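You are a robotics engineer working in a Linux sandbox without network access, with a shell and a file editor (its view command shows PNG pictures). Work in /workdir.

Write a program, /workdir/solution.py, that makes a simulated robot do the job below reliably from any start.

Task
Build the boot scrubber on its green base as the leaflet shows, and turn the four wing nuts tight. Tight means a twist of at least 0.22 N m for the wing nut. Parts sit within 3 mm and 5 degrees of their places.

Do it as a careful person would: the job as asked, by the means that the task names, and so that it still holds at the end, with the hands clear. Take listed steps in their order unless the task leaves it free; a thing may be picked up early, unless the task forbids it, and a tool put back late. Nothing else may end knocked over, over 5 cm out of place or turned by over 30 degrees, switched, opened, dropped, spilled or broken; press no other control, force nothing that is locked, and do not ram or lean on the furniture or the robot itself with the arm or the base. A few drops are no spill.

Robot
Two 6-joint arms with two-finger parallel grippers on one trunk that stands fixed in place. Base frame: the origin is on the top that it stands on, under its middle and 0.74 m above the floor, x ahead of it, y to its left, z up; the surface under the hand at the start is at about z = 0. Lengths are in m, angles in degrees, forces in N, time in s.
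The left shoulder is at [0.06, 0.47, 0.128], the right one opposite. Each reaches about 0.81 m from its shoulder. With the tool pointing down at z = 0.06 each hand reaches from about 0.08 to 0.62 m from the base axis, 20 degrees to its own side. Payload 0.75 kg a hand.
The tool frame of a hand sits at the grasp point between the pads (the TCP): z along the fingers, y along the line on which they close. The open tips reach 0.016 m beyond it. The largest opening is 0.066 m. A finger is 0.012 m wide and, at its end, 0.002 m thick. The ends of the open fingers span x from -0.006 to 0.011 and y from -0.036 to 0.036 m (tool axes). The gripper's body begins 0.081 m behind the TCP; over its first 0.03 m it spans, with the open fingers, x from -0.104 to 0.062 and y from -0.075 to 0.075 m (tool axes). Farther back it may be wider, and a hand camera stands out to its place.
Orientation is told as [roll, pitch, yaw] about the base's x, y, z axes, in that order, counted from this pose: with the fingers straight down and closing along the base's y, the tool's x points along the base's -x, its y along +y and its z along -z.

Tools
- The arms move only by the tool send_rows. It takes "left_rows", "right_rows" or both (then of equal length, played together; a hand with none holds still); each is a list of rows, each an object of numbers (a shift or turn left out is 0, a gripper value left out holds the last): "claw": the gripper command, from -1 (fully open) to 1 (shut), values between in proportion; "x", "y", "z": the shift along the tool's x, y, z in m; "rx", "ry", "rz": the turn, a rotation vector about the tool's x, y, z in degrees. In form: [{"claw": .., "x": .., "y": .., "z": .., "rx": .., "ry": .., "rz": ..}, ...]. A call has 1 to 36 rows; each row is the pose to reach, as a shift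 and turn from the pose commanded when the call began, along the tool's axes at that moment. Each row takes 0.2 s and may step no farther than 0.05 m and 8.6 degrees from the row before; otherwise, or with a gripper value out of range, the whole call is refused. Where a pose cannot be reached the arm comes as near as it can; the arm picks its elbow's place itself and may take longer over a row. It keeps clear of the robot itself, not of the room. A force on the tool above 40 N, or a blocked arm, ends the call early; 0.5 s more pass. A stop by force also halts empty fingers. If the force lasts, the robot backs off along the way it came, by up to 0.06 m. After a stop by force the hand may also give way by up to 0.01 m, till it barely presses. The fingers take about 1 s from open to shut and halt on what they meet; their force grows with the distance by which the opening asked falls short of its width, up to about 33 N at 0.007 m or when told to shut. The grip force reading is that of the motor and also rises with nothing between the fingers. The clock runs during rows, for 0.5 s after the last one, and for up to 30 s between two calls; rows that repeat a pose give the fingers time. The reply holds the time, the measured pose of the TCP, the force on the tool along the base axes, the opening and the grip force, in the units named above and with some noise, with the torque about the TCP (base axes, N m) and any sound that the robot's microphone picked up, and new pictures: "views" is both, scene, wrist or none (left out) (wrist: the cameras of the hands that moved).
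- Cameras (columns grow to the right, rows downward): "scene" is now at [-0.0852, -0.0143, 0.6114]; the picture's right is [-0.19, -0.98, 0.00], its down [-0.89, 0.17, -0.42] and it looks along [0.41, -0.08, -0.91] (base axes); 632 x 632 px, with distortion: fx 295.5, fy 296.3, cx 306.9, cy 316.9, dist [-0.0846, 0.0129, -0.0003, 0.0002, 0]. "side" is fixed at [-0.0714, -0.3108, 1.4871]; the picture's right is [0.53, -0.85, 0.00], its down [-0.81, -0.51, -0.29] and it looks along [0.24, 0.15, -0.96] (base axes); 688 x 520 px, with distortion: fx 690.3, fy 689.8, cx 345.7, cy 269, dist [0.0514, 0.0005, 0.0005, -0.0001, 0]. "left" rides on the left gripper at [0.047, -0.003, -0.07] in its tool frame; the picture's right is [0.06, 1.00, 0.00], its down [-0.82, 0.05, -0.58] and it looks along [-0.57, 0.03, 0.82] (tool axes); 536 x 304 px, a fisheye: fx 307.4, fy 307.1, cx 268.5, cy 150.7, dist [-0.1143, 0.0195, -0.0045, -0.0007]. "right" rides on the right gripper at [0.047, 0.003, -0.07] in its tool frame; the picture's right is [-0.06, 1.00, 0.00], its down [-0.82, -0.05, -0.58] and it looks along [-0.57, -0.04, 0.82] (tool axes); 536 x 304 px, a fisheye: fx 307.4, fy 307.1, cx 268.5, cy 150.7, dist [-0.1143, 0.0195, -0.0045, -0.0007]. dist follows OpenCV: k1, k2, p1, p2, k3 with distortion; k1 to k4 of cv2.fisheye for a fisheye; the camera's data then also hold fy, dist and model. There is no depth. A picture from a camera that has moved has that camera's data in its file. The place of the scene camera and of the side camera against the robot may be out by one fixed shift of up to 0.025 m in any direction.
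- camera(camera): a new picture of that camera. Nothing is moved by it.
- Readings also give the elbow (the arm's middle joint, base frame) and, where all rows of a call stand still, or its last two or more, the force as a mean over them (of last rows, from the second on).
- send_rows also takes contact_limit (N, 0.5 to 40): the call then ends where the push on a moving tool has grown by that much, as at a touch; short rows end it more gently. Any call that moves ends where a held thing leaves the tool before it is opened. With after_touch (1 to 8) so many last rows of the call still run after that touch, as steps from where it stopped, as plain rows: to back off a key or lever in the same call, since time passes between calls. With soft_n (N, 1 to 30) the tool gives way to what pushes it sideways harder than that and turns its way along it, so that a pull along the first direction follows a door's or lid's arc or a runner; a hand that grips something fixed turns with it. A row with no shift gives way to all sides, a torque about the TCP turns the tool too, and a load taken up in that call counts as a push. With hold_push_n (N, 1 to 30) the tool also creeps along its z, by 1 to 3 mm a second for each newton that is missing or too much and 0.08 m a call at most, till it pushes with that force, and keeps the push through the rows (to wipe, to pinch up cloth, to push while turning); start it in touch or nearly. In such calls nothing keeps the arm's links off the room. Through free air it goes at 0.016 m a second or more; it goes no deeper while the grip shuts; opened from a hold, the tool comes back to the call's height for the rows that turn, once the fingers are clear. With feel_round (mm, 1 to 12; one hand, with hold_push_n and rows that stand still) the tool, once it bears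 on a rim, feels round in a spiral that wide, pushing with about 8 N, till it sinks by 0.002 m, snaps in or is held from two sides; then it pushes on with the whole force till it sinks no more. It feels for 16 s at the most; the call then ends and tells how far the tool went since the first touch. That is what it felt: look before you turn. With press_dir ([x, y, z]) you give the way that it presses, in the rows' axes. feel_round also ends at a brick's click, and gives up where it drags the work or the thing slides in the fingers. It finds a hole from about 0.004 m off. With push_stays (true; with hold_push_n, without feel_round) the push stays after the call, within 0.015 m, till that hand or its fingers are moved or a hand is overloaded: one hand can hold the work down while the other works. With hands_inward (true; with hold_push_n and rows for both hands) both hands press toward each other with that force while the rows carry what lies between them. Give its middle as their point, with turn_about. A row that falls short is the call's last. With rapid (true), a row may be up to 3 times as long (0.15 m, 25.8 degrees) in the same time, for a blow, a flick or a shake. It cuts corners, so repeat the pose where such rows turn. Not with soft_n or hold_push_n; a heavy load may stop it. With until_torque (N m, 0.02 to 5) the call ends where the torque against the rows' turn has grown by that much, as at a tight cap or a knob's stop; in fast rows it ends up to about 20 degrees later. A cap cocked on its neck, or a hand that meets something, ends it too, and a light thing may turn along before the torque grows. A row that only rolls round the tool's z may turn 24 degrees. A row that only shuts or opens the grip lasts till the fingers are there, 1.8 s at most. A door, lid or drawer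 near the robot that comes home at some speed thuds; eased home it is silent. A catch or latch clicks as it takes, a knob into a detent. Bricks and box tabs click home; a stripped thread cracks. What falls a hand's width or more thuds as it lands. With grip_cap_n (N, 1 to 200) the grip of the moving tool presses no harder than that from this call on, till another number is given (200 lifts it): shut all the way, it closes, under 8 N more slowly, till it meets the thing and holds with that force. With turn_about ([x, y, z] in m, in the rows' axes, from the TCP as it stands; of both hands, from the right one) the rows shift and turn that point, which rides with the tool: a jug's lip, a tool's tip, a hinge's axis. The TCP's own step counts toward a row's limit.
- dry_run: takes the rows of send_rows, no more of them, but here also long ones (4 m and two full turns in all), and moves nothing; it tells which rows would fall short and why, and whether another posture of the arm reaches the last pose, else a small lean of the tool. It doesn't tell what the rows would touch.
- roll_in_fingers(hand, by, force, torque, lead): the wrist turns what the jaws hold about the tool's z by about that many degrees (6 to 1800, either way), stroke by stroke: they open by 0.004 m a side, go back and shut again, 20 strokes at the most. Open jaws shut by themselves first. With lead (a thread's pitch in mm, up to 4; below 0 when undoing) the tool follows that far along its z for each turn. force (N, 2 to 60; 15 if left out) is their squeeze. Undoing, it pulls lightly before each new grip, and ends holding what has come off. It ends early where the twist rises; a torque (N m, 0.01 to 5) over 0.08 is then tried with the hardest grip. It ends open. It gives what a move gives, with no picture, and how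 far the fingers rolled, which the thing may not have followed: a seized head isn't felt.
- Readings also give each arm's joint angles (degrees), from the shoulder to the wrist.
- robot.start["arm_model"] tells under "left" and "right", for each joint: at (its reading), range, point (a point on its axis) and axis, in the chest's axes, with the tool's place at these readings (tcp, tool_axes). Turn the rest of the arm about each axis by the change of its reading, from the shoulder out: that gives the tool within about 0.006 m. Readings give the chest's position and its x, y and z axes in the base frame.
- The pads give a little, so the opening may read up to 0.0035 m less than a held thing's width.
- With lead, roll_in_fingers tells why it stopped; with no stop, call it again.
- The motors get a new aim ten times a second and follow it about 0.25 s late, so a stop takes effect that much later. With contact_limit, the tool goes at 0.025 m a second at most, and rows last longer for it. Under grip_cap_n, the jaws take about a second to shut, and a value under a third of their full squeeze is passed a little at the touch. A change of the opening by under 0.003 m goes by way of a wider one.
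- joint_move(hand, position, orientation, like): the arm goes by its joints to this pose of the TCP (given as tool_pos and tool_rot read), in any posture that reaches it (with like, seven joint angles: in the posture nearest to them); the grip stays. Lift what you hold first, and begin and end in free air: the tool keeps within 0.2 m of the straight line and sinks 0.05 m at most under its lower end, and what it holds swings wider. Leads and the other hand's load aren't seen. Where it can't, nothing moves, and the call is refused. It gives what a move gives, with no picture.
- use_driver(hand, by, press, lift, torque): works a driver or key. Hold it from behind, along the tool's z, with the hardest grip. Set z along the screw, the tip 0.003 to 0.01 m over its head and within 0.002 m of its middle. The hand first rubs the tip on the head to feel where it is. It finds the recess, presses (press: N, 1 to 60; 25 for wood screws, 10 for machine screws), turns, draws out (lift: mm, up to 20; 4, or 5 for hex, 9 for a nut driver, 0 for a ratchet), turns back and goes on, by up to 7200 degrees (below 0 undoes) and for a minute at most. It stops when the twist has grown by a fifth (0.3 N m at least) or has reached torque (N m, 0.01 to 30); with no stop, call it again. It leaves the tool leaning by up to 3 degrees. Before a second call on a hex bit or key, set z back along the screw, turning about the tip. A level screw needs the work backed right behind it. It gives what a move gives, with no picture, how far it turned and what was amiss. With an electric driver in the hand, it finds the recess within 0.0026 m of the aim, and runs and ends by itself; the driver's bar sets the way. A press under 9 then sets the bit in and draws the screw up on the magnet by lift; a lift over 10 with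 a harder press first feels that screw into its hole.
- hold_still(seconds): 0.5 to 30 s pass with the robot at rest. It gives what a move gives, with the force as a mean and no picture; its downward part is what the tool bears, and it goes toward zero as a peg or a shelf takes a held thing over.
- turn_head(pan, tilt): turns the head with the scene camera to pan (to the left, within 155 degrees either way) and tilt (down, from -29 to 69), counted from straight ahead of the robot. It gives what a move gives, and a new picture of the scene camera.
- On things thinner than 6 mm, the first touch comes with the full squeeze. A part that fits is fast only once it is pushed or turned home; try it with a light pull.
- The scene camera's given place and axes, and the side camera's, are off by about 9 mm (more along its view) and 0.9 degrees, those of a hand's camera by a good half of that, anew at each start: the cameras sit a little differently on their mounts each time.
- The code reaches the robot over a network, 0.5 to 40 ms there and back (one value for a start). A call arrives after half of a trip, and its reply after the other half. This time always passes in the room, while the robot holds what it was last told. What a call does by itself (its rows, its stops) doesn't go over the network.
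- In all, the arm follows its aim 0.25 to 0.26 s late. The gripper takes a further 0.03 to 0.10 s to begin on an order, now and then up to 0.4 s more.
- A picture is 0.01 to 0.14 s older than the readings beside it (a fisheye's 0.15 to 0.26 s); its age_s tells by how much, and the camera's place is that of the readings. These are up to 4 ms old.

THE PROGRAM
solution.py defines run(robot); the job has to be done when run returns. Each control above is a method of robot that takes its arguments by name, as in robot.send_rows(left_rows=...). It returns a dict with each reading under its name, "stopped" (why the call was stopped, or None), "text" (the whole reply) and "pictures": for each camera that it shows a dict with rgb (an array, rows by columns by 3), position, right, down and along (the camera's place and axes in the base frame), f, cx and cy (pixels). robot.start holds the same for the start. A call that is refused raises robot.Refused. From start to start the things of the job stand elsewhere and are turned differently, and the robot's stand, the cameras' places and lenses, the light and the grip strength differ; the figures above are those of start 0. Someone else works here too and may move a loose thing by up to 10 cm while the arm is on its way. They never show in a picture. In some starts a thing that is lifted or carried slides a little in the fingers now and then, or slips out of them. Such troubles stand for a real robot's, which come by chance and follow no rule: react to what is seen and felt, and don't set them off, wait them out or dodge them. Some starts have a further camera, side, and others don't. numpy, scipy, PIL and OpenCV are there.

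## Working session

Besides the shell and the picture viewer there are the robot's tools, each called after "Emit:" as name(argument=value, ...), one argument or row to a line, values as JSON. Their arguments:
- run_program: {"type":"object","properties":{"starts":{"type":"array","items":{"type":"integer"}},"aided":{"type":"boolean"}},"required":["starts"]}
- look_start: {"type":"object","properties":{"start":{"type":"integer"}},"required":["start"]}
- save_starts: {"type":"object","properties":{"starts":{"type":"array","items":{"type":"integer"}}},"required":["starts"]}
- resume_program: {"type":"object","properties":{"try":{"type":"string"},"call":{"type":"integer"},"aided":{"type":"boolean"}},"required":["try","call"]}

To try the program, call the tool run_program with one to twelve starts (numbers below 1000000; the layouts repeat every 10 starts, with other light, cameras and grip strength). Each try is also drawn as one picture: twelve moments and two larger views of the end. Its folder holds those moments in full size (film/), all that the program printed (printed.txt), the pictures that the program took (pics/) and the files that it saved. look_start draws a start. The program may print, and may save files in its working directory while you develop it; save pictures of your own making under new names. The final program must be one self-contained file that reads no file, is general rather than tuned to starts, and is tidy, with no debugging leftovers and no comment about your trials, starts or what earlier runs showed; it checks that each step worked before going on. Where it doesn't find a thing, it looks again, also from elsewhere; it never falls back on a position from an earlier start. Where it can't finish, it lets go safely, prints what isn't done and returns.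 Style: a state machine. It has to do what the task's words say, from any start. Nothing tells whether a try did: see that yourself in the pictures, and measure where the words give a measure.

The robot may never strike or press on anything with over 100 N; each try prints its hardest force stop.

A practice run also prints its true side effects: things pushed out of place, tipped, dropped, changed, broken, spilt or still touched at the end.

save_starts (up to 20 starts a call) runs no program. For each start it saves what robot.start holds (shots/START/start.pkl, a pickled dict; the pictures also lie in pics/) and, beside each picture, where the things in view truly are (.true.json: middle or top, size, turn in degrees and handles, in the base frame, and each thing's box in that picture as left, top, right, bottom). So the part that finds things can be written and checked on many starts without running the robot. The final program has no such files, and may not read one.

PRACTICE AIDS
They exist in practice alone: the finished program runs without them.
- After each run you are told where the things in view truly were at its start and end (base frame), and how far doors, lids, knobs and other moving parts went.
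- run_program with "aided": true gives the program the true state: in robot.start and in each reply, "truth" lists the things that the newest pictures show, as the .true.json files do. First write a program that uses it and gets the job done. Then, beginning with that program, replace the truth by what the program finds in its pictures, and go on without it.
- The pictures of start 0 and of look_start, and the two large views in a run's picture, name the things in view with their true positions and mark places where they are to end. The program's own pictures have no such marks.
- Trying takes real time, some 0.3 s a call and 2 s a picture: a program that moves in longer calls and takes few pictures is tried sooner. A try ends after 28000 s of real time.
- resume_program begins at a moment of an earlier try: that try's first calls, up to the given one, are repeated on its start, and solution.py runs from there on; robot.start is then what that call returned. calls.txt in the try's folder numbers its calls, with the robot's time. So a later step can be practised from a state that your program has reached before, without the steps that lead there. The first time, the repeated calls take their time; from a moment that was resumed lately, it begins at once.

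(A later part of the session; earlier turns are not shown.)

```bash
cd /workdir; cat src/d_vision.py
```

```text
# ---------------------------------------------------------------- pictures and model fitting

TONES = np.array([(0.33, 0.33, 0.33), (1.0, -1.0, 0.0), (0.5, 0.5, -1.0)], np.float32)


class View:
    """A picture with its lens and the best known pose of its camera."""

    def __init__(self, picture, frame=None):
        self.rgb = np.asarray(picture["rgb"], np.uint8)
        self.tones = cv2.transform(cv2.GaussianBlur(self.rgb.astype(np.float32), (0, 0), 0.7), TONES)
        self.focal = np.array([picture["f"], picture.get("fy", picture["f"])])
        self.centre = np.array([picture["cx"], picture["cy"]])
        self.dist = np.asarray(picture.get("dist", np.zeros(5)), float)
        self.fisheye = picture.get("model") == "fisheye"
        axes = np.array([picture["right"], picture["down"], picture["along"]], float).T
        self.given = pose(picture["position"], Rotation.from_matrix(axes).as_matrix())
        self.frame = self.given if frame is None else frame
        self.screens = []

    @property
    def eye(self):
        return self.frame[:3, 3]

    def project(self, points):
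        local = carry(inverse(self.frame), points)
        if self.fisheye:
            off_axis = np.maximum(norm(local[..., :2]), 1e-9)
            angle = np.arctan2(off_axis, local[..., 2])
            bent = angle * np.polyval(np.r_[self.dist[3::-1], 1], np.minimum(angle, 1.3) ** 2)
            plane = local[..., :2] * (bent / off_axis)[..., None]
        else:
            k1, k2, p1, p2, k3 = self.dist
            x, y = np.moveaxis(local[..., :2] / np.maximum(local[..., 2:], 1e-3), -1, 0)
            r2 = np.minimum(x * x + y * y, 3.0)
            scale = 1 + r2 * (k1 + r2 * (k2 + r2 * k3))
            plane = np.stack([x * scale + 2 * p1 * x * y + p2 * (r2 + 2 * x * x),
                              y * scale + 2 * p2 * x * y + p1 * (r2 + 2 * y * y)], -1)
        return plane * self.focal + self.centre

    def rays(self, pixels):
        plane = ((np.asarray(pixels, float) - self.centre) / self.focal).reshape(-1, 1, 2)
        undistort = cv2.fisheye.undistortPoints if self.fisheye else cv2.undistortPoints
        plane = undistort(plane, np.eye(3), self.dist).reshape(-1, 2)
        return unit(np.c_[plane, np.ones(len(plane))]) @ self.frame[:3, :3].T

    def on_level(self, pixels, height):
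        rays = self.rays(pixels)
        return self.eye + rays * ((height - self.eye[2]) / np.minimum(rays[:, 2:], -1e-3))

    def shows(self, pixels, margin=3):
        size = np.array(self.rgb.shape[1::-1]) - 1
        inside = ((pixels >= margin) & (pixels <= size - margin)).all(-1)
        return inside & (norm(pixels - self.centre) < 285) if self.fisheye else inside

    def sample(self, image, pixels):
        grid = np.asarray(pixels, np.float32).reshape(len(pixels), -1, 2)
        values = cv2.remap(image, grid, None, cv2.INTER_LINEAR, borderMode=cv2.BORDER_REPLICATE)
        return values.reshape(pixels.shape[:-1] + image.shape[2:])

    def silhouette(self, bodies, grow=0):
        mask = np.zeros(self.rgb.shape[:2], np.uint8)
        for body in bodies:
            for solid in body.solids:
                points = carry(body.frame, solid.wire)
                points = points[unit(points - self.eye) @ self.frame[:3, 2] > 0.3]
                if len(points) > 2:
                    cv2.fillConvexPoly(mask, cv2.convexHull(self.project(points).round().astype(np.int32)), 1)
        return cv2.dilate(mask, np.ones((2 * grow + 1, 2 * grow + 1), np.uint8)) > 0

    def labels(self):
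        """Each pixel's material, judged by its colour against that of the table around it."""
        logs = np.log(cv2.GaussianBlur(self.rgb.astype(np.float32), (0, 0), 0.8) + 12)
        tint = cv2.transform(logs, np.array([(1 / 3, 1 / 3, 1 / 3), (1, -1, 0), (0, 1, -1)], np.float32))
        small = cv2.resize(tint, None, fx=0.25, fy=0.25, interpolation=cv2.INTER_AREA)
        pixels = np.indices(small.shape[:2])[::-1].reshape(2, -1).T * 4 + 1.5
        seen = (on_table(self.on_level(pixels, 0)) & self.shows(pixels)).reshape(small.shape[:2])
        pale = small[seen & (abs(small - (5.2, 0.05, 0.16)) < (0.8, 0.14, 0.13)).all(-1)]
        table = np.broadcast_to(commonest(pale) if len(pale) else (5.2, 0.05, 0.16), small.shape)
        for _ in range(3):
            plain = (seen & (abs(small - table) < (0.5, 0.045, 0.028)).all(-1)).astype(np.float32)[..., None]
            weight = cv2.GaussianBlur(plain, (0, 0), 10)[..., None]
            table = (cv2.GaussianBlur(small * plain, (0, 0), 10) + 1e-3 * table) / (weight + 1e-3)
        light, reddish, yellowish = np.moveaxis(tint - cv2.resize(table, tint.shape[1::-1]), -1, 0)
        rules = ((RED, (reddish > 0.33) & (yellowish < 0.3)),
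                 (YELLOW, (yellowish > 0.33) & (reddish > -0.05)),
                 (GREEN, (reddish < -0.2) & (yellowish > -0.1) & (light < -0.3)),
                 (BLACK, (light < -1.05) | ((light < -0.6) & (yellowish < -0.04))),
                 (WOOD, (reddish > 0.065) & (yellowish > 0.065)),
                 (STEEL, (yellowish < -0.04) & (reddish + yellowish < -0.11)),
                 (PAPER, yellowish < -0.035),
                 (TABLE, (abs(reddish + 0.03) < 0.1) & (yellowish < 0.065) & (light > -0.6)))
        return np.select([rule for _, rule in rules], [name for name, _ in rules], CLUTTER).astype(np.uint8)


def on_table(points):
    return (points[..., 0] > 0.03) & (points[..., 0] < 0.72) & (abs(points[..., 1]) < 0.74)


def commonest(tints):
    """The middle of the densest cluster of hues."""
    counts, *bins = np.histogram2d(tints[:, 1], tints[:, 2], 50, ((-0.15, 0.35),) * 2)
    peak = np.unravel_index(ndimage.gaussian_filter(counts, 1.5).argmax(), counts.shape)
    distance = norm(tints[:, 1:] - (bins[0][peak[0]], bins[1][peak[1]]))
    return np.median(tints[distance <= distance.min() + 0.03], 0)


class Edges:
    """Points on a body's visible outline, with the colour step expected across each."""

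    def __init__(self, view, body, scene, spacing=4.0, clearance=3.0):
        self.view, self.body = view, body
        ends, inner, material = body.outline(view.eye)
        ends_seen = view.project(carry(body.frame, ends))
        length = np.minimum(norm(ends_seen[:, 1] - ends_seen[:, 0]), 600) / spacing
        count = np.maximum(np.round(length), 1).astype(int)
        edge = np.repeat(np.arange(len(ends)), count)
        along = (np.arange(len(edge)) - np.repeat(np.cumsum(count) - count, count) + 0.5) / count[edge]
        run = ends[edge, 1] - ends[edge, 0]
        points = ends[edge, 0] + run * along[:, None]
        pixels = view.project(carry(body.frame, points))
        tangent = unit(view.project(carry(body.frame, points + unit(run) * 1e-4)) - pixels)
        inward = view.project(carry(body.frame, points + unit(inner[edge] - points) * 1e-4)) - pixels
        normal = tangent[:, ::-1] * (1, -1)
        normal *= -np.sign((normal * inward).sum(1))[:, None]
        self.points, self.pixels, self.normal = points, pixels, normal
        self.weight, self.inside = np.minimum(length / count, 1)[edge], material[edge]
        self.outside = np.full(len(edge), TABLE)
        self.whole = self.weight.sum()
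        self.keep(view.shows(pixels) & (self.weight > 0.02))
        if len(self.points):
            self.drop_hidden(list(scene) + view.screens, clearance)

    def keep(self, chosen):
        for name in ("points", "pixels", "normal", "weight", "inside", "outside"):
            setattr(self, name, getattr(self, name)[chosen])

    def drop_hidden(self, scene, clearance):
        view = self.view
        distance = norm(carry(self.body.frame, self.points) - view.eye)
        offsets = np.array([-clearance, -0.3, 1.5, clearance])[:, None, None]
        rays = view.rays(self.pixels + offsets * self.normal)
        depth, material = (a.reshape(4, -1) for a in cast(scene, view.eye, rays))
        covered = (depth < distance - 4 * MM) & (material != self.inside)
        self.outside = material[2]
        self.keep(~covered.any(0) & (material[1] == self.inside) & (depth[1] > distance - 12 * MM)
                  & (material[2] != self.inside) & (material[2:] != CLUTTER).all(0))

    def response(self, pixels):
        """How well the picture steps as expected at pixels of shape (edge points, any, 2)."""
        view, normal = self.view, self.normal[:, None]
        side = normal[..., ::-1] * (1.2, -1.2)
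        step = sum(view.sample(view.tones, pixels + shift - normal * 0.8)
                   - view.sample(view.tones, pixels + shift + normal * 0.8) for shift in (-side, 0, side)) / 3
        size = norm(step)
        expected = unit((COLOURS[self.inside] - COLOURS[self.outside]) @ TONES.T)
        agreement = np.maximum((step * expected[:, None]).sum(-1) / np.maximum(size, 1e-6), 0) ** 2
        mirror = (self.inside >= STEEL) | (self.outside >= STEEL)
        return size * np.where(mirror[:, None], 0.7, agreement)

    def search(self, reach):
        """The best step across each edge point: its offset in pixels and the trust in it."""
        offsets = np.arange(-reach - 0.5, reach + 0.6, 0.5)
        score = self.response(self.pixels[:, None] + offsets[:, None] * self.normal[:, None])
        left, middle, right = score[:, :-2], score[:, 1:-1], score[:, 2:]
        peaks = np.where((middle >= left) & (middle > right), middle, 0)
        best = (np.sqrt(peaks) * np.exp(-0.5 * (offsets[1:-1] / reach) ** 2)).argmax(1)
        rows = np.arange(len(best))
        left, middle, right, peak = (a[rows, best] for a in (left, middle, right, peaks))
        fraction = np.clip(0.5 * (right - left) / np.maximum(2 * middle - left - right, 1e-6), -0.5, 0.5)
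        return offsets[1:-1][best] + 0.5 * fraction, np.clip((peak - 3) / 12, 0, 1)

    def slopes(self):
        """How far each point moves across its edge in the picture per metre of shift."""
        world = carry(self.body.frame, self.points)
        moved = self.view.project(world[:, None] + np.eye(3) * 1e-5) - self.view.project(world)[:, None]
        return (moved * self.normal[:, None]).sum(-1) / 1e-5


class Belief:
    """A pose to be fitted, shared by views or bodies and tied to where it is believed to be.

    The doubt is given along and about the axes of `pivot`, a pose that rides with the owners."""

    def __init__(self, owners, shift, tilt, pivot=None):
        self.owners = owners
        pivot = owners[0].frame if pivot is None else pivot
        self.start = self.pivot = pose(pivot[:3, 3], turn(turn_vector(pivot)))
        self.sigma = np.r_[np.broadcast_to(shift, 3), np.broadcast_to(tilt, 3)]
        self.covariance = np.diag(self.sigma ** 2)

    def strain(self):
        return gap(inverse(self.start) @ self.pivot, pose()) / self.sigma

    def apply(self, step):
        moved = self.pivot @ nudged(pose(), step)
        for owner in self.owners:
            owner.frame = moved @ inverse(self.pivot) @ owner.frame
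        self.pivot = moved


def fit(sightings, beliefs, reaches=(6, 3, 2)):
    """Moves the believed poses till the outlines of (view, body, scene) lie on the pictures' edges.

    Returns, for each sighting, the length of outline that matched and the length looked for."""
    sigma = np.concatenate([belief.sigma for belief in beliefs])
    support = np.zeros((len(sightings), 2))
    for reach in reaches:
        found = []
        for index, sighting in enumerate(sightings):
            edges = Edges(*sighting)
            support[index] = 0, edges.weight.sum()
            if len(edges.points):
                offset, trust = edges.search(reach)
                found.append((index, edges, edges.pixels + offset[:, None] * edges.normal, trust, edges.slopes()))
        for scale in (reach / 2, reach / 3, reach / 4):
            matrix = np.eye(len(sigma))
            vector = -np.concatenate([belief.strain() for belief in beliefs])
            for index, edges, target, trust, slopes in found:
                world = carry(edges.body.frame, edges.points)
                miss = ((target - edges.view.project(world)) * edges.normal).sum(1)
                jacobian = np.zeros((len(miss), len(sigma)))
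                for i, belief in enumerate(beliefs):
                    sign = (edges.body in belief.owners) - (edges.view in belief.owners)
                    if sign:
                        axes, lever = belief.pivot[:3, :3], np.cross(world - belief.pivot[:3, 3], slopes)
                        jacobian[:, 6 * i:6 * i + 6] = sign * np.c_[slopes @ axes, lever @ axes] * belief.sigma
                weight = edges.weight * trust / (1 + (miss / scale) ** 2) ** 2
                matrix += jacobian.T @ (jacobian * weight[:, None])
                vector += jacobian.T @ (weight * miss)
                support[index, 0] = edges.weight @ ((trust > 0.25) & (abs(miss) < 1))
            covariance = np.linalg.inv(matrix)
            step, covariance = covariance @ vector * sigma, covariance * np.outer(sigma, sigma)
            for i, belief in enumerate(beliefs):
                belief.apply(step[6 * i:6 * i + 6])
                belief.covariance = covariance[6 * i:6 * i + 6, 6 * i:6 * i + 6]
    return support


def best_nudge(sightings, pivot, spans, steps):
    """Tries the sighted bodies at a grid of shifts and turns about the pivot. Returns the best such move."""
    grid = np.array(list(itertools.product(*(np.arange(-round(span / step), round(span / step) + 1) * step
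                                             for span, step in zip(spans, steps)))))
    moves = np.tile(np.eye(4), (len(grid), 1, 1))
    moves[:, :3, 3], moves[:, :3, :3] = grid[:, :3], Rotation.from_rotvec(grid[:, 3:]).as_matrix()
    moves = pivot @ moves @ inverse(pivot)
    score = -norm(grid / (np.array(spans) + 1e-6))
    for sighting in sightings:
        edges = Edges(*sighting, spacing=8)
        world = carry(edges.body.frame, edges.points)
        for first in range(0, len(moves) if len(world) else 0, 1000):
            some = slice(first, first + 1000)
            points = np.einsum("mij,nj->nmi", moves[some, :3, :3], world) + moves[some, :3, 3]
            score[some] += edges.weight @ np.minimum(edges.response(edges.view.project(points)), 20)
    return moves[score.argmax()]


def search_pose(sightings, pivot, spans, steps):
    body = sightings[0][1]
    body.frame = best_nudge(sightings, pivot, spans, steps) @ body.frame


def share(support):
    """The part of the outline looked for that was found."""
    return support[..., 0].sum() / (support[..., 1].sum() + 3)
```

```bash
cd /workdir; sed -n 1,300p src/m_job.py
```

```text
# ---------------------------------------------------------------- the job, as a state machine

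MOST_SETBACKS, MOST_TRIES, MOST_STROKES = 9, 6, 26
PITCH, TIGHT = 1.25 * MM, 0.38


class Builder:
    """Each state is a method that does one step, checks it and returns the next state.

    get_ready -> choose -> inspect -> grasp -> bring -> align -> insert -> lower -> verify -> choose ...
    A wing nut goes insert -> start_nut -> run_down <-> tighten -> verify. A part that no arm can take
    straight to its seat goes grasp -> lay_down, or inspect -> draw_near. A Setback leads to recover."""

    def __init__(self, robot):
        self.cell = Cell(robot)
        self.bench, self.arms, self.planner = self.cell.bench, self.cell.arms, Planner(self.cell)
        self.ready, self.move, self.surveyed_for = False, None, None
        self.watching = False
        self.setbacks = self.searches = self.detours = self.tries = 0
        self.nut_grip, self.running_torques = None, []

    def run(self):
        state = self.get_ready
        while state:
            state = self.advance(state)

    def advance(self, state):
        try:
            return state()
        except (Setback, self.cell.robot.Refused, ValueError) as setback:
            print("setback in %s: %s" % (state.__name__, setback))
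            self.setbacks += 1
            if state == self.finish:
                return self.report
            return self.recover if self.setbacks < MOST_SETBACKS else self.give_up

    # -- getting ready and choosing

    def get_ready(self):
        cell, bench = self.cell, self.bench
        for arm in self.arms:
            cell.park(arm, self.setbacks % 2)
            if arm.finger_sighting is None and not cell.sight_fingers(arm):
                raise Setback("the fingers were not seen")
        views = [cell.head_view(pan + 7 * self.setbacks * (-1) ** self.setbacks) for pan in (0, -38, 38)]
        if not bench.find_base(views[0]):
            raise Setback("the base was not found")
        seen = inverse(bench.base.frame) @ views[0].frame
        bench.learn_head(views[0])
        for view in views[1:]:
            bench.place_head(view)
        bench.find_leaflet(views)
        for arm in self.arms:
            if not cell.calibrate(arm):
                raise Setback("the %s arm could not be calibrated" % arm.side)
        cell.adjust()
        views[0].frame, bench.leaflet = bench.base.frame @ seen, []
        bench.learn_head(views[0])
        self.ready, self.setbacks = True, 0
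        return self.choose

    def wanted_kinds(self):
        """The kinds of part that the leaflet's present step still needs."""
        wanted = ([kind for kind in step if self.bench.free_seats(kind)] for step in STEPS)
        return next(filter(None, wanted), [])

    def choose(self):
        kinds = self.wanted_kinds()
        for arm in self.arms:
            arm.correct()
        if not kinds:
            return self.finish
        if kinds[0] not in (self.surveyed_for or ()):
            self.cell.survey()
            self.surveyed_for = kinds
        self.detours += 1
        if self.detours > 12:
            self.detours = 0
            raise Setback("no part gets to its seat")
        self.move = self.planner.best_move([part for kind in kinds for part in self.bench.loose(kind)], self.arms)
        return self.inspect if self.move else self.search

    def search(self):
        """Looks for parts from other places: with the arms parked elsewhere, then with the hands' cameras."""
        kinds = self.wanted_kinds()
        self.searches += 1
        if self.searches % 3 == 1:
            self.cell.survey(1)
        elif self.searches % 3 == 2:
            for part in [part for kind in kinds for part in self.bench.loose(kind)]:
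                self.bench.rule_out(part)
            self.bench.upset.update(kinds)
            self.cell.comb_table(kinds)
        else:
            self.bench.ruled_out.clear()
            self.planner.failed_grips.clear()
            raise Setback("no %s is found that can be taken" % kinds[0].name)
        return self.choose

    # -- taking a part

    def inspect(self):
        """Measures the chosen part with the hand that is to take it."""
        arm, part, other = self.move.arm, self.move.part, self.cell.other(self.move.arm)
        distances = (0.16, 0.2, 0.25, 0.32) if len(part.kind.holes) == 1 else (0.2, 0.25, 0.3, 0.35, 0.42)
        if Crowd(other.bodies()).clearance([part], 0.25) < 0.25:
            self.cell.park(other)
        tried, views = [], []
        while len(tried) < 2:
            if self.cell.go_and_see(arm, part, self.bench.bodies(), distances, (48, 62, 76), other.bodies(),
                                    part.frame @ self.move.grip.tool, tried=tried):
                views.append(arm.look())
                if self.bench.pinpoint(views[-1], part):
                    self.move = self.planner.best_move([part], [arm], self.move.clearing)
                    if self.move is None or self.move.part is not part:
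                        return self.choose
                    return self.grasp if self.move.pull is None else self.draw_near
                tried.append(arm.tool)
            elif self.cell.is_parked(other):
                break
            else:
                self.cell.park(other)
        self.bench.rule_out(part)
        if part.kind is NUT and views:
            self.bench.take_stock(views[:1], whole_table=False)
        else:
            self.surveyed_for = None
        return self.choose

    def grasp(self):
        arm, part, grip = self.move.arm, self.move.part, self.move.grip
        self.cell.travel(arm, backed_off(part.frame @ grip.tool), grip.opening)
        if not self.bench.still_there(arm.look(), part):
            raise Setback("the %s has been moved" % part.kind.name)
        tool = part.frame @ grip.tool
        self.planner.failed_grips.append(tool)
        arm.glide(backed_off(tool, 0.04), 0.05)
        arm.settle(backed_off(tool, 0.04), PAD[None], 1.5 * MM)
        if arm.glide(backed_off(tool, 0.005), 0.03, contact_limit=20):
            raise Setback("the fingers met something")
        arm.glide(tool, 0.015)
        if arm.miss(tool, PAD[None]) > 5 * MM or arm.settle(tool, PAD[None], 0.9 * MM, 3) > 2.6 * MM:
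            raise Setback("the fingers did not get down")
        if not -min(4.5 * MM, 0.6 * grip.width) < arm.set_opening(0) - grip.width < 2.5 * MM:
            raise Setback("the fingers did not close on the " + part.kind.name)
        self.planner.failed_grips.pop()
        self.cell.held[arm] = part, self.pinched(inverse(arm.tool) @ part.frame)
        arm.load, self.tries, self.watching = part.kind.mass, 0, False
        if self.move.seat is not None and self.threaded():
            return self.lower
        self.cell.lift_off(arm)
        self.check_hold()
        return self.lay_down if self.move.seat is None else self.bring

    def pinched(self, in_hand):
        """The nearest pose that flat fingers allow the held part: it can only slide and rock between them."""
        slip = gap(pose(-PAD) @ in_hand @ self.move.grip.tool @ pose(PAD), pose())
        slip *= (1, 0, 1, 0, 1, self.move.part.kind is NUT)
        return pose(PAD) @ nudged(pose(), slip) @ pose(-PAD) @ inverse(self.move.grip.tool)

    def check_hold(self):
        if self.move.arm.opening < EMPTY or not self.move.arm.shut:
            raise Setback("the %s has slipped out" % self.move.part.kind.name)

    def tool_for(self, height):
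        """The tool's pose that has the held part at the given height over its target."""
        arm = self.move.arm
        tool = raised(self.move.target, height) @ inverse(self.cell.held[arm][1])
        return arm.leaned(tool) if self.move.part.kind is NUT else tool

    def follow_hand(self):
        """Notes where the held part is now; returns its step from the target."""
        part, in_hand = self.cell.held[self.move.arm]
        part.frame = self.move.arm.tool @ in_hand
        return gap(part.frame, self.move.target)

    def let_go(self, opening):
        arm = self.move.arm
        del self.cell.held[arm]
        self.move.part.frame = self.move.target
        arm.set_opening(opening)
        arm.load = 0.0

    def lay_down(self):
        arm, part, grip = self.move.arm, self.move.part, self.move.grip
        self.cell.travel(arm, self.tool_for(0.06))
        self.check_hold()
        if not arm.glide(self.tool_for(0.005), 0.03, free=False, contact_limit=20):
            arm.glide(self.tool_for(-0.001 * part.upright), 0.015, free=False)
        self.let_go(grip.opening if part.upright else grip.width + 7 * MM)
        if not part.upright:
            sideways = pose(-0.025 * unit(arm.tool[:3, 2] * (1, 1, 0.2))) @ arm.tool
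            if arm.reaches(sideways, 0):
                arm.glide(sideways, 0.02, free=False)
        part.frame = flattened(part.frame)
        arm.glide(backed_off(arm.tool, 0.055), 0.06)
        return self.choose

    def draw_near(self):
        """Reaches over the part with shut fingers and draws it across the table."""
        arm, part = self.move.arm, self.move.part
        tool = part.frame @ self.move.grip.tool
        self.cell.travel(arm, raised(tool, 0.04), 0.0)
        arm.glide(raised(tool, 0.015), 0.03)
        arm.settle(raised(tool, 0.015), PAD[None], 2 * MM)
        arm.glide(tool, 0.015, free=False, contact_limit=15)
        arm.glide(pose(self.move.pull) @ tool, 0.025, free=False, contact_limit=20)
        arm.glide(raised(arm.tool, 0.05), 0.05)
        part.frame, self.surveyed_for = self.move.target, None
        return self.choose

    # -- setting a part on its pegs

    def peg_top(self):
        """The height over its seat at which the held part meets the pegs."""
        return self.move.part.kind.peg + self.bench.base.frame[2, 3] - self.move.target[2, 3]

    def bring(self):
        """Carries the part to well above its seat, and has the other hand's camera watch the place."""
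        arm, part, target = self.move.arm, self.move.part, self.move.target
        lever = norm(carry(self.cell.held[arm][1], Body(part.solids, pose()).corners()) - PAD).max()
        high = self.tool_for(self.planner.hover_height(part.kind, target) + 1.3 * lever * SLIP)
        inward = unit((SHOULDERS[arm.side] - high[:3, 3]) * (1, 1, 0))
        stages = [pose(inward * distance) @ high for distance in np.arange(0, 0.1, 0.01)]
        self.cell.travel(arm, next((stage for margin in (5, 2, 0) for stage in stages
                                    if arm.reaches(stage, margin * DEG)), high))
        self.check_hold()
        self.follow_hand()
        twists = np.arange(0, 360, 45) * DEG if part.kind is NUT else [0]
        way = [body for tool in (self.tool_for(0), self.tool_for(self.peg_top()), arm.tool) if arm.reaches(tool, 0)
               for twist in twists
               for body in arm.bodies(joints_for(arm.side, tool) + np.eye(6)[5] * twist, WIDE_OPEN)[2:]]
        other = self.cell.other(arm)
        self.watching = self.cell.go_and_see(other, part, self.bench.bodies() + arm.bodies(),
                                             (0.2, 0.25, 0.3, 0.36, 0.44), (22, 33, 44), way + [part],
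                                             also=Body(part.solids, target).corners())
        if not self.watching:
            self.cell.park(other)
        return self.align

    def look_at_work(self):
        """Pictures of the work from both hands, each with the things that it may show."""
        arm = self.move.arm
        views = [arm.look()] + ([self.cell.other(arm).look()] if self.watching else [])
        return list(zip(views, [self.bench.bodies(), self.bench.bodies() + arm.bodies()]))

    def landmarks(self):
        """The base and the parts that the present one is to rest on."""
        level = self.move.target[2, 3]
        return [self.bench.base] + [part for part in self.bench.seated()
                                    if abs(part.corners()[:, 2].max() - level) < 2 * MM
                                    and norm(part.frame[:3, 3] - self.move.target[:3, 3]) < 0.1]

    def measure_held(self, search=False):
        """Measures the held part against the base with both hands' cameras; returns how well it fits."""
        self.check_hold()
        arm, part, landmarks = self.move.arm, self.move.part, self.landmarks()
        arm.correct()
        self.cell.held[arm] = part, self.pinched(self.cell.held[arm][1])
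        (own, _), *others = sights = self.look_at_work()
        self.follow_hand()
        for view, scene in others:
            fit([(view, body, scene) for body in landmarks], [Belief([view], 1 * MM, 0.2 * DEG)], (4, 3, 2))
        pad, sightings = arm.tool @ pose(PAD - Z * 4 * MM), [(view, part, scene) for view, scene in sights]
        if search and part.kind is NUT:
            search_pose(sightings, pad, (0.005, 0, 0.004, 0, 12 * DEG, 40 * DEG), (MM, 1, MM, 1, 4 * DEG, 4 * DEG))
        elif search:
            search_pose(sightings, pad, (0.014, 0, 0.008, 0, 18 * DEG, 0), (2 * MM, 1, 1.6 * MM, 1, 1.2 * DEG, 1))
        spin = 6 if part.kind is NUT else 0.3
        beliefs = [Belief([own, part, *own.screens], 0.8 * MM, 0.2 * DEG, pad),
                   Belief([part], np.array([3, 0.3, 2]) * MM, np.array([0.5, 3, spin]) * DEG, pad),
                   *(Belief([view], 0.5 * MM, 0.1 * DEG) for view, _ in others)]
        sightings += [(view, body, scene) for view, scene in sights for body in landmarks]
        support = fit(sightings, beliefs, (6, 4, 3, 2))
        if support[len(sights):, 1].sum() > 40 and share(support[len(sights):]) < 0.3:
            raise Setback("the base is not where it was")
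        arm.correct(own.frame @ inverse(arm.mount))
        self.cell.held[arm] = part, inverse(arm.tool) @ part.frame
        if part.kind is NUT:
            self.move.target = self.move.target @ flat_pose(0, 0, 0, gap(part.frame, self.move.target)[5])
        return share(support[:len(sights)])

    def align(self):
        arm, part = self.move.arm, self.move.part
        self.tries += 1
        if self.tries > MOST_TRIES:
            raise Setback("the %s does not go on" % part.kind.name)
        if self.measure_held(search=True) < 0.33:
            raise Setback("the %s is not seen in the fingers" % part.kind.name)
        way = [self.tool_for(height) for height in (0, self.peg_top() + 0.01)]
        if self.planner.hand_room(arm, Crowd(self.cell.obstacles(arm)), way, arm.opening) < -2.5 * MM:
            raise Setback("the %s has slid too far in the fingers" % part.kind.name)
        level = self.tool_for(self.follow_hand()[2])
        if arm.reaches(level):
            arm.glide(level, 0.04)
        arm.glide(way[1], 0.04)
        self.measure_held(search=True)
        return self.insert

    def threaded(self):
```

```bash
cd /workdir; sed -n 300,520p src/m_job.py
```

```text
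    def threaded(self):
        """Whether all the part's holes are believed to be on their pegs, below the tops."""
        part = self.move.part
        miss = carry(part.frame, part.kind.holes) - carry(raised(self.move.target, self.peg_top()), part.kind.holes)
        return miss[:, 2].max() < -2.5 * MM and norm(miss[:, :2]).max() < 3.5 * MM

    def on_pegs(self):
        if self.measure_held() < 0.5:
            self.measure_held(search=True)
        return self.threaded()

    def feel_around(self, height, radius):
        """Rubs the part over the pegs in a spiral, so that the soft arm drops it in where it fits."""
        arm, tool, centre = self.move.arm, self.tool_for(height), raised(self.move.target, height)
        lever = abs(self.move.part.kind.holes).max() or np.inf
        steps = [radius * np.sin(angle / 8) ** 0.7
                 * np.array([np.cos(angle), np.sin(angle), 0, 0, 0, 0.7 * np.sin(0.6 * angle) / lever])
                 for angle in np.linspace(0, 8 * np.pi, 34, endpoint=False)] + [np.zeros(6)] * 2
        arm.play([joints_for(arm.side, nudged(centre, step) @ inverse(centre) @ tool) for step in steps], free=False)

    def insert(self):
        arm, part, top = self.move.arm, self.move.part, self.peg_top()
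        onward = self.start_nut if part.kind is NUT else self.lower
        arm.glide(self.tool_for(top + 0.005), 0.015)
        arm.glide(self.tool_for(top + 0.002), 0.01)
        arm.settle(self.tool_for(top + 0.002), carry(self.cell.held[arm][1], part.kind.holes), 0.8 * MM, 3)
        arm.glide(self.tool_for(top - 0.0055), 0.008, free=False)
        if self.on_pegs():
            return onward
        self.feel_around(top - 0.005, 3 * MM)
        arm.glide(self.tool_for(top - 0.006), 0.008, free=False)
        if self.on_pegs() or part.kind is NUT:
            return onward
        arm.glide(self.tool_for(top + 0.012), 0.02, free=False)
        return self.align

    def lower(self):
        arm, part = self.move.arm, self.move.part
        for _ in range(4):
            if not arm.glide(self.tool_for(0.003), 0.03, free=False, contact_limit=20):
                arm.glide(self.tool_for(-0.0015), 0.01, free=False)
            if self.measure_held() < 0.5:
                self.measure_held(search=True)
            height = (carry(part.frame, part.kind.holes) - self.move.target[:3, 3])[:, 2]
            if height.max() < 4 * MM:
                self.let_go(release_opening(self.move.grip))
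                return self.verify
            self.feel_around(max(height.mean() - 0.004, -0.001), 1.5 * MM)
        raise Setback("the %s stuck on its way down" % part.kind.name)

    # -- screwing a wing nut on

    def sweep(self, angle, drop, step, **options):
        """Turns the hand clockwise about the stud, from the pose `nut_grip` on, while it sinks by `drop`."""
        arm, axis = self.move.arm, pose(self.move.target[:3, 3])
        tools = [axis @ flat_pose(0, 0, -drop * part, -angle * part) @ inverse(axis) @ self.nut_grip
                 for part in np.linspace(0, 1, int(abs(angle) / step) + 2)[1:]]
        self.nut_grip = tools[-1]
        return arm.play([joints_for(arm.side, arm.leaned(tool)) for tool in tools], free=False, **options)

    def grip_on_stud(self, height):
        """The pose that holds the nut as it is turned now, with its foot at the given height over the strip."""
        nut = self.move.arm.tool @ self.cell.held[self.move.arm][1]
        spot = self.move.target[:3, 3] + Z * (height + 1 * MM)
        return flat_pose(*spot, yaw_of(nut)) @ self.move.grip.tool

    def start_nut(self):
        """Gives the nut its first turn under a light push, and tries it with a light pull."""
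        arm, top = self.move.arm, self.peg_top()
        self.nut_grip = raised(self.move.target, top - 0.0055) @ inverse(self.cell.held[arm][1])
        jammed = self.sweep(LAST_TWIST - arm.reading[5], PITCH, 7.5 * DEG, until_torque=0.25)
        before = arm.tool
        arm.glide(raised(before, 0.006), 0.01, free=False)
        if arm.tool[2, 3] - before[2, 3] < 2.8 * MM and not jammed:
            arm.glide(before, 0.01, free=False)
            self.nut_grip, self.running_torques = self.grip_on_stud(top - 0.005), []
            self.cell.held[arm] = self.move.part, inverse(self.move.grip.tool)
            return self.run_down
        if arm.glide(raised(before, 0.02), 0.02, free=False, contact_limit=20):
            raise Setback("the wing nut has jammed")
        arm.swing([joints_for(arm.side, self.tool_for(top + 0.014))])
        return self.align

    def return_to_nut(self):
        """Brings the open fingers back around a nut that sits on its stud."""
        arm, nut, grip = self.move.arm, self.move.part, self.move.grip
        height = max(nut.frame[2, 3] - self.move.target[2, 3], 0) + 1 * MM
        tools = [flat_pose(*self.move.target[:3, 3] + Z * height, yaw_of(nut.frame) + half) @ grip.tool for half in (0, np.pi)]
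        self.nut_grip = min(tools, key=lambda tool: abs(joints_for(arm.side, arm.leaned(tool))[5] - 70 * DEG))
        self.cell.travel(arm, arm.leaned(raised(self.nut_grip, 0.035)), 0.054)
        if arm.glide(arm.leaned(self.nut_grip), 0.02, contact_limit=20):
            raise Setback("the fingers met something")
        self.cell.held[arm], self.running_torques, self.watching = (nut, inverse(grip.tool)), [], False
        return self.run_down

    def twist_torque(self):
        return self.move.arm.reply[self.move.arm.side + "_wrist_torque"][2]

    def run_down(self):
        """Takes a new grip half a turn back and turns on, till the nut resists."""
        arm, grip = self.move.arm, self.move.grip
        while len(self.running_torques) < MOST_STROKES:
            arm.set_opening(0.054)
            self.sweep(-np.pi, 0, 20 * DEG, rapid=True)
            arm.settle(arm.leaned(self.nut_grip), PAD[None], 1.2 * MM, 2)
            if not -4.5 * MM < arm.set_opening(0) - grip.width < 4 * MM:
                raise Setback("the fingers did not close on the wing nut")
            height = (self.nut_grip @ inverse(grip.tool) - self.move.target)[2, 3] - 1 * MM
            angle = 90 * DEG - arm.reading[5]
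            drop = np.clip(PITCH * angle / (2 * np.pi), 0, max(height, 0))
            stopped = self.sweep(angle, drop, 7 * DEG, until_torque=0.2)
            self.running_torques.append(self.twist_torque())
            if stopped:
                self.nut_grip = self.grip_on_stud(max(height - drop, 0))
                return self.tighten
        raise Setback("the wing nut turns without getting tight")

    def tighten(self):
        """Turns on in small steps till the torque stands well above what the wrist's friction shows."""
        arm, start = self.move.arm, self.move.arm.reading[5]
        friction = np.clip(np.median(self.running_torques), 0.08, 0.2)
        while arm.reading[5] < min(start + 70 * DEG, LAST_TWIST):
            self.sweep(3.5 * DEG, 0, 1.3 * DEG)
            if self.twist_torque() > friction + TIGHT:
                arm.send([arm.aim] * 3)
                if self.twist_torque() > friction + TIGHT - 0.05:
                    self.let_go(0.05)
                    return self.verify
            if arm.reading[5] < joints_for(arm.side, arm.leaned(self.nut_grip))[5] - arm.offsets[5] - 15 * DEG:
                raise Setback("the wrist does not follow")
        return self.run_down

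    # -- checking, recovering and ending

    def verify(self):
        """Draws the hand back and sees that the part lies in its seat."""
        arm, part, target = self.move.arm, self.move.part, self.move.target
        clear = raised(arm.tool, self.planner.hover_height(part.kind, target) + 0.01)
        arm.glide(clear if arm.reaches(clear) else arm.leaned(clear), 0.05)
        sights = self.look_at_work()
        sightings = [(view, part, scene) for view, scene in sights]
        if part.kind is NUT:
            search_pose(sightings, target, (MM, MM, 0.004, 0, 0, 90 * DEG), (MM, MM, MM, 1, 1, 4 * DEG))
        beliefs = [Belief([part], 2 * MM, 1.5 * DEG), *(Belief([view], 0.8 * MM, 0.2 * DEG) for view, _ in sights)]
        sightings += [(view, body, scene) for view, scene in sights for body in self.landmarks()]
        support = fit(sightings, beliefs, (5, 3, 2))
        miss = norm(carry(part.frame, part.kind.holes) - carry(target, part.kind.holes)).max()
        if share(support[:len(sights)]) < 0.25 or miss > 4.5 * MM:
            raise Setback("the %s is not seen in its seat" % part.kind.name)
        return self.count_in

    def count_in(self):
        self.move.part.seat, self.move.part.frame = self.move.seat, self.move.target
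        self.setbacks = self.searches = self.detours = 0
        return self.choose

    def recover(self):
        """Frees the hands, puts down what one of them holds, and has the bench looked at anew."""
        self.surveyed_for = None
        for arm in self.arms:
            self.cell.withdraw(arm)
        if not self.ready:
            return self.get_ready
        if self.setbacks > 1:
            self.bench.upset.update(self.wanted_kinds())
        for arm, (part, _) in self.cell.held.items():
            spot = self.planner.spot_for(arm, part, self.move.grip, onward=False)
            if spot is None:
                raise Setback("there is no place for the " + part.kind.name)
            self.move = Move(arm, part, self.move.grip, spot)
            self.cell.held[arm] = part, inverse(self.move.grip.tool)
            return self.lay_down
        move = self.move
        if move and move.seat is not None and move.part.seat is None and move.part in self.bench.parts:
            if norm(move.part.frame[:2, 3] - move.target[:2, 3]) < 0.02:
                return self.look_at_seat
        return self.choose

    def look_at_seat(self):
        """Sees whether a part that has left the fingers over its seat is on its pegs, and goes on from there."""
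        arm, part, target = self.move.arm, self.move.part, self.move.target
        arm.correct()
        self.cell.park(self.cell.other(arm))
        ghost = Body(part.solids, raised(target, self.peg_top()))
        if not (self.cell.go_and_see(arm, Body(part.solids, target), self.bench.bodies(part), (0.16, 0.2, 0.25, 0.32),
                                     (35, 48, 62), [ghost], also=ghost.corners())
                and self.bench.find_on_pegs(arm.look(), part, target)):
            part.frame, self.move = flattened(part.frame), None
            return self.choose
        if part.kind is NUT:
            return self.return_to_nut
        if (carry(part.frame, part.kind.holes) - target[:3, 3])[:, 2].max() > 3 * MM:
            return self.grasp
        return self.count_in

    def give_up(self):
        """Lets go of a part that could not be put down in a free place, as low as it can be brought."""
        for arm in list(self.cell.held):
            del self.cell.held[arm]
            low = raised(arm.tool, PAD[2] - arm.tool[2, 3])
            if arm.reaches(low):
                arm.glide(low, 0.03, free=False, contact_limit=15)
            arm.set_opening(arm.opening + 0.012)
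        return self.finish

    def finish(self):
        for arm in self.arms:
            self.cell.withdraw(arm)
        for arm in self.arms:
            self.cell.park(arm)
        return self.report

    def report(self):
        left = ["%d x %s" % (len(self.bench.free_seats(kind)), kind.name)
                for step in STEPS for kind in step if self.bench.free_seats(kind)]
        print("not done: " + ", ".join(left) if left else "the boot scrubber is built and its wing nuts are tight")


def run(robot):
    Builder(robot).run()
```

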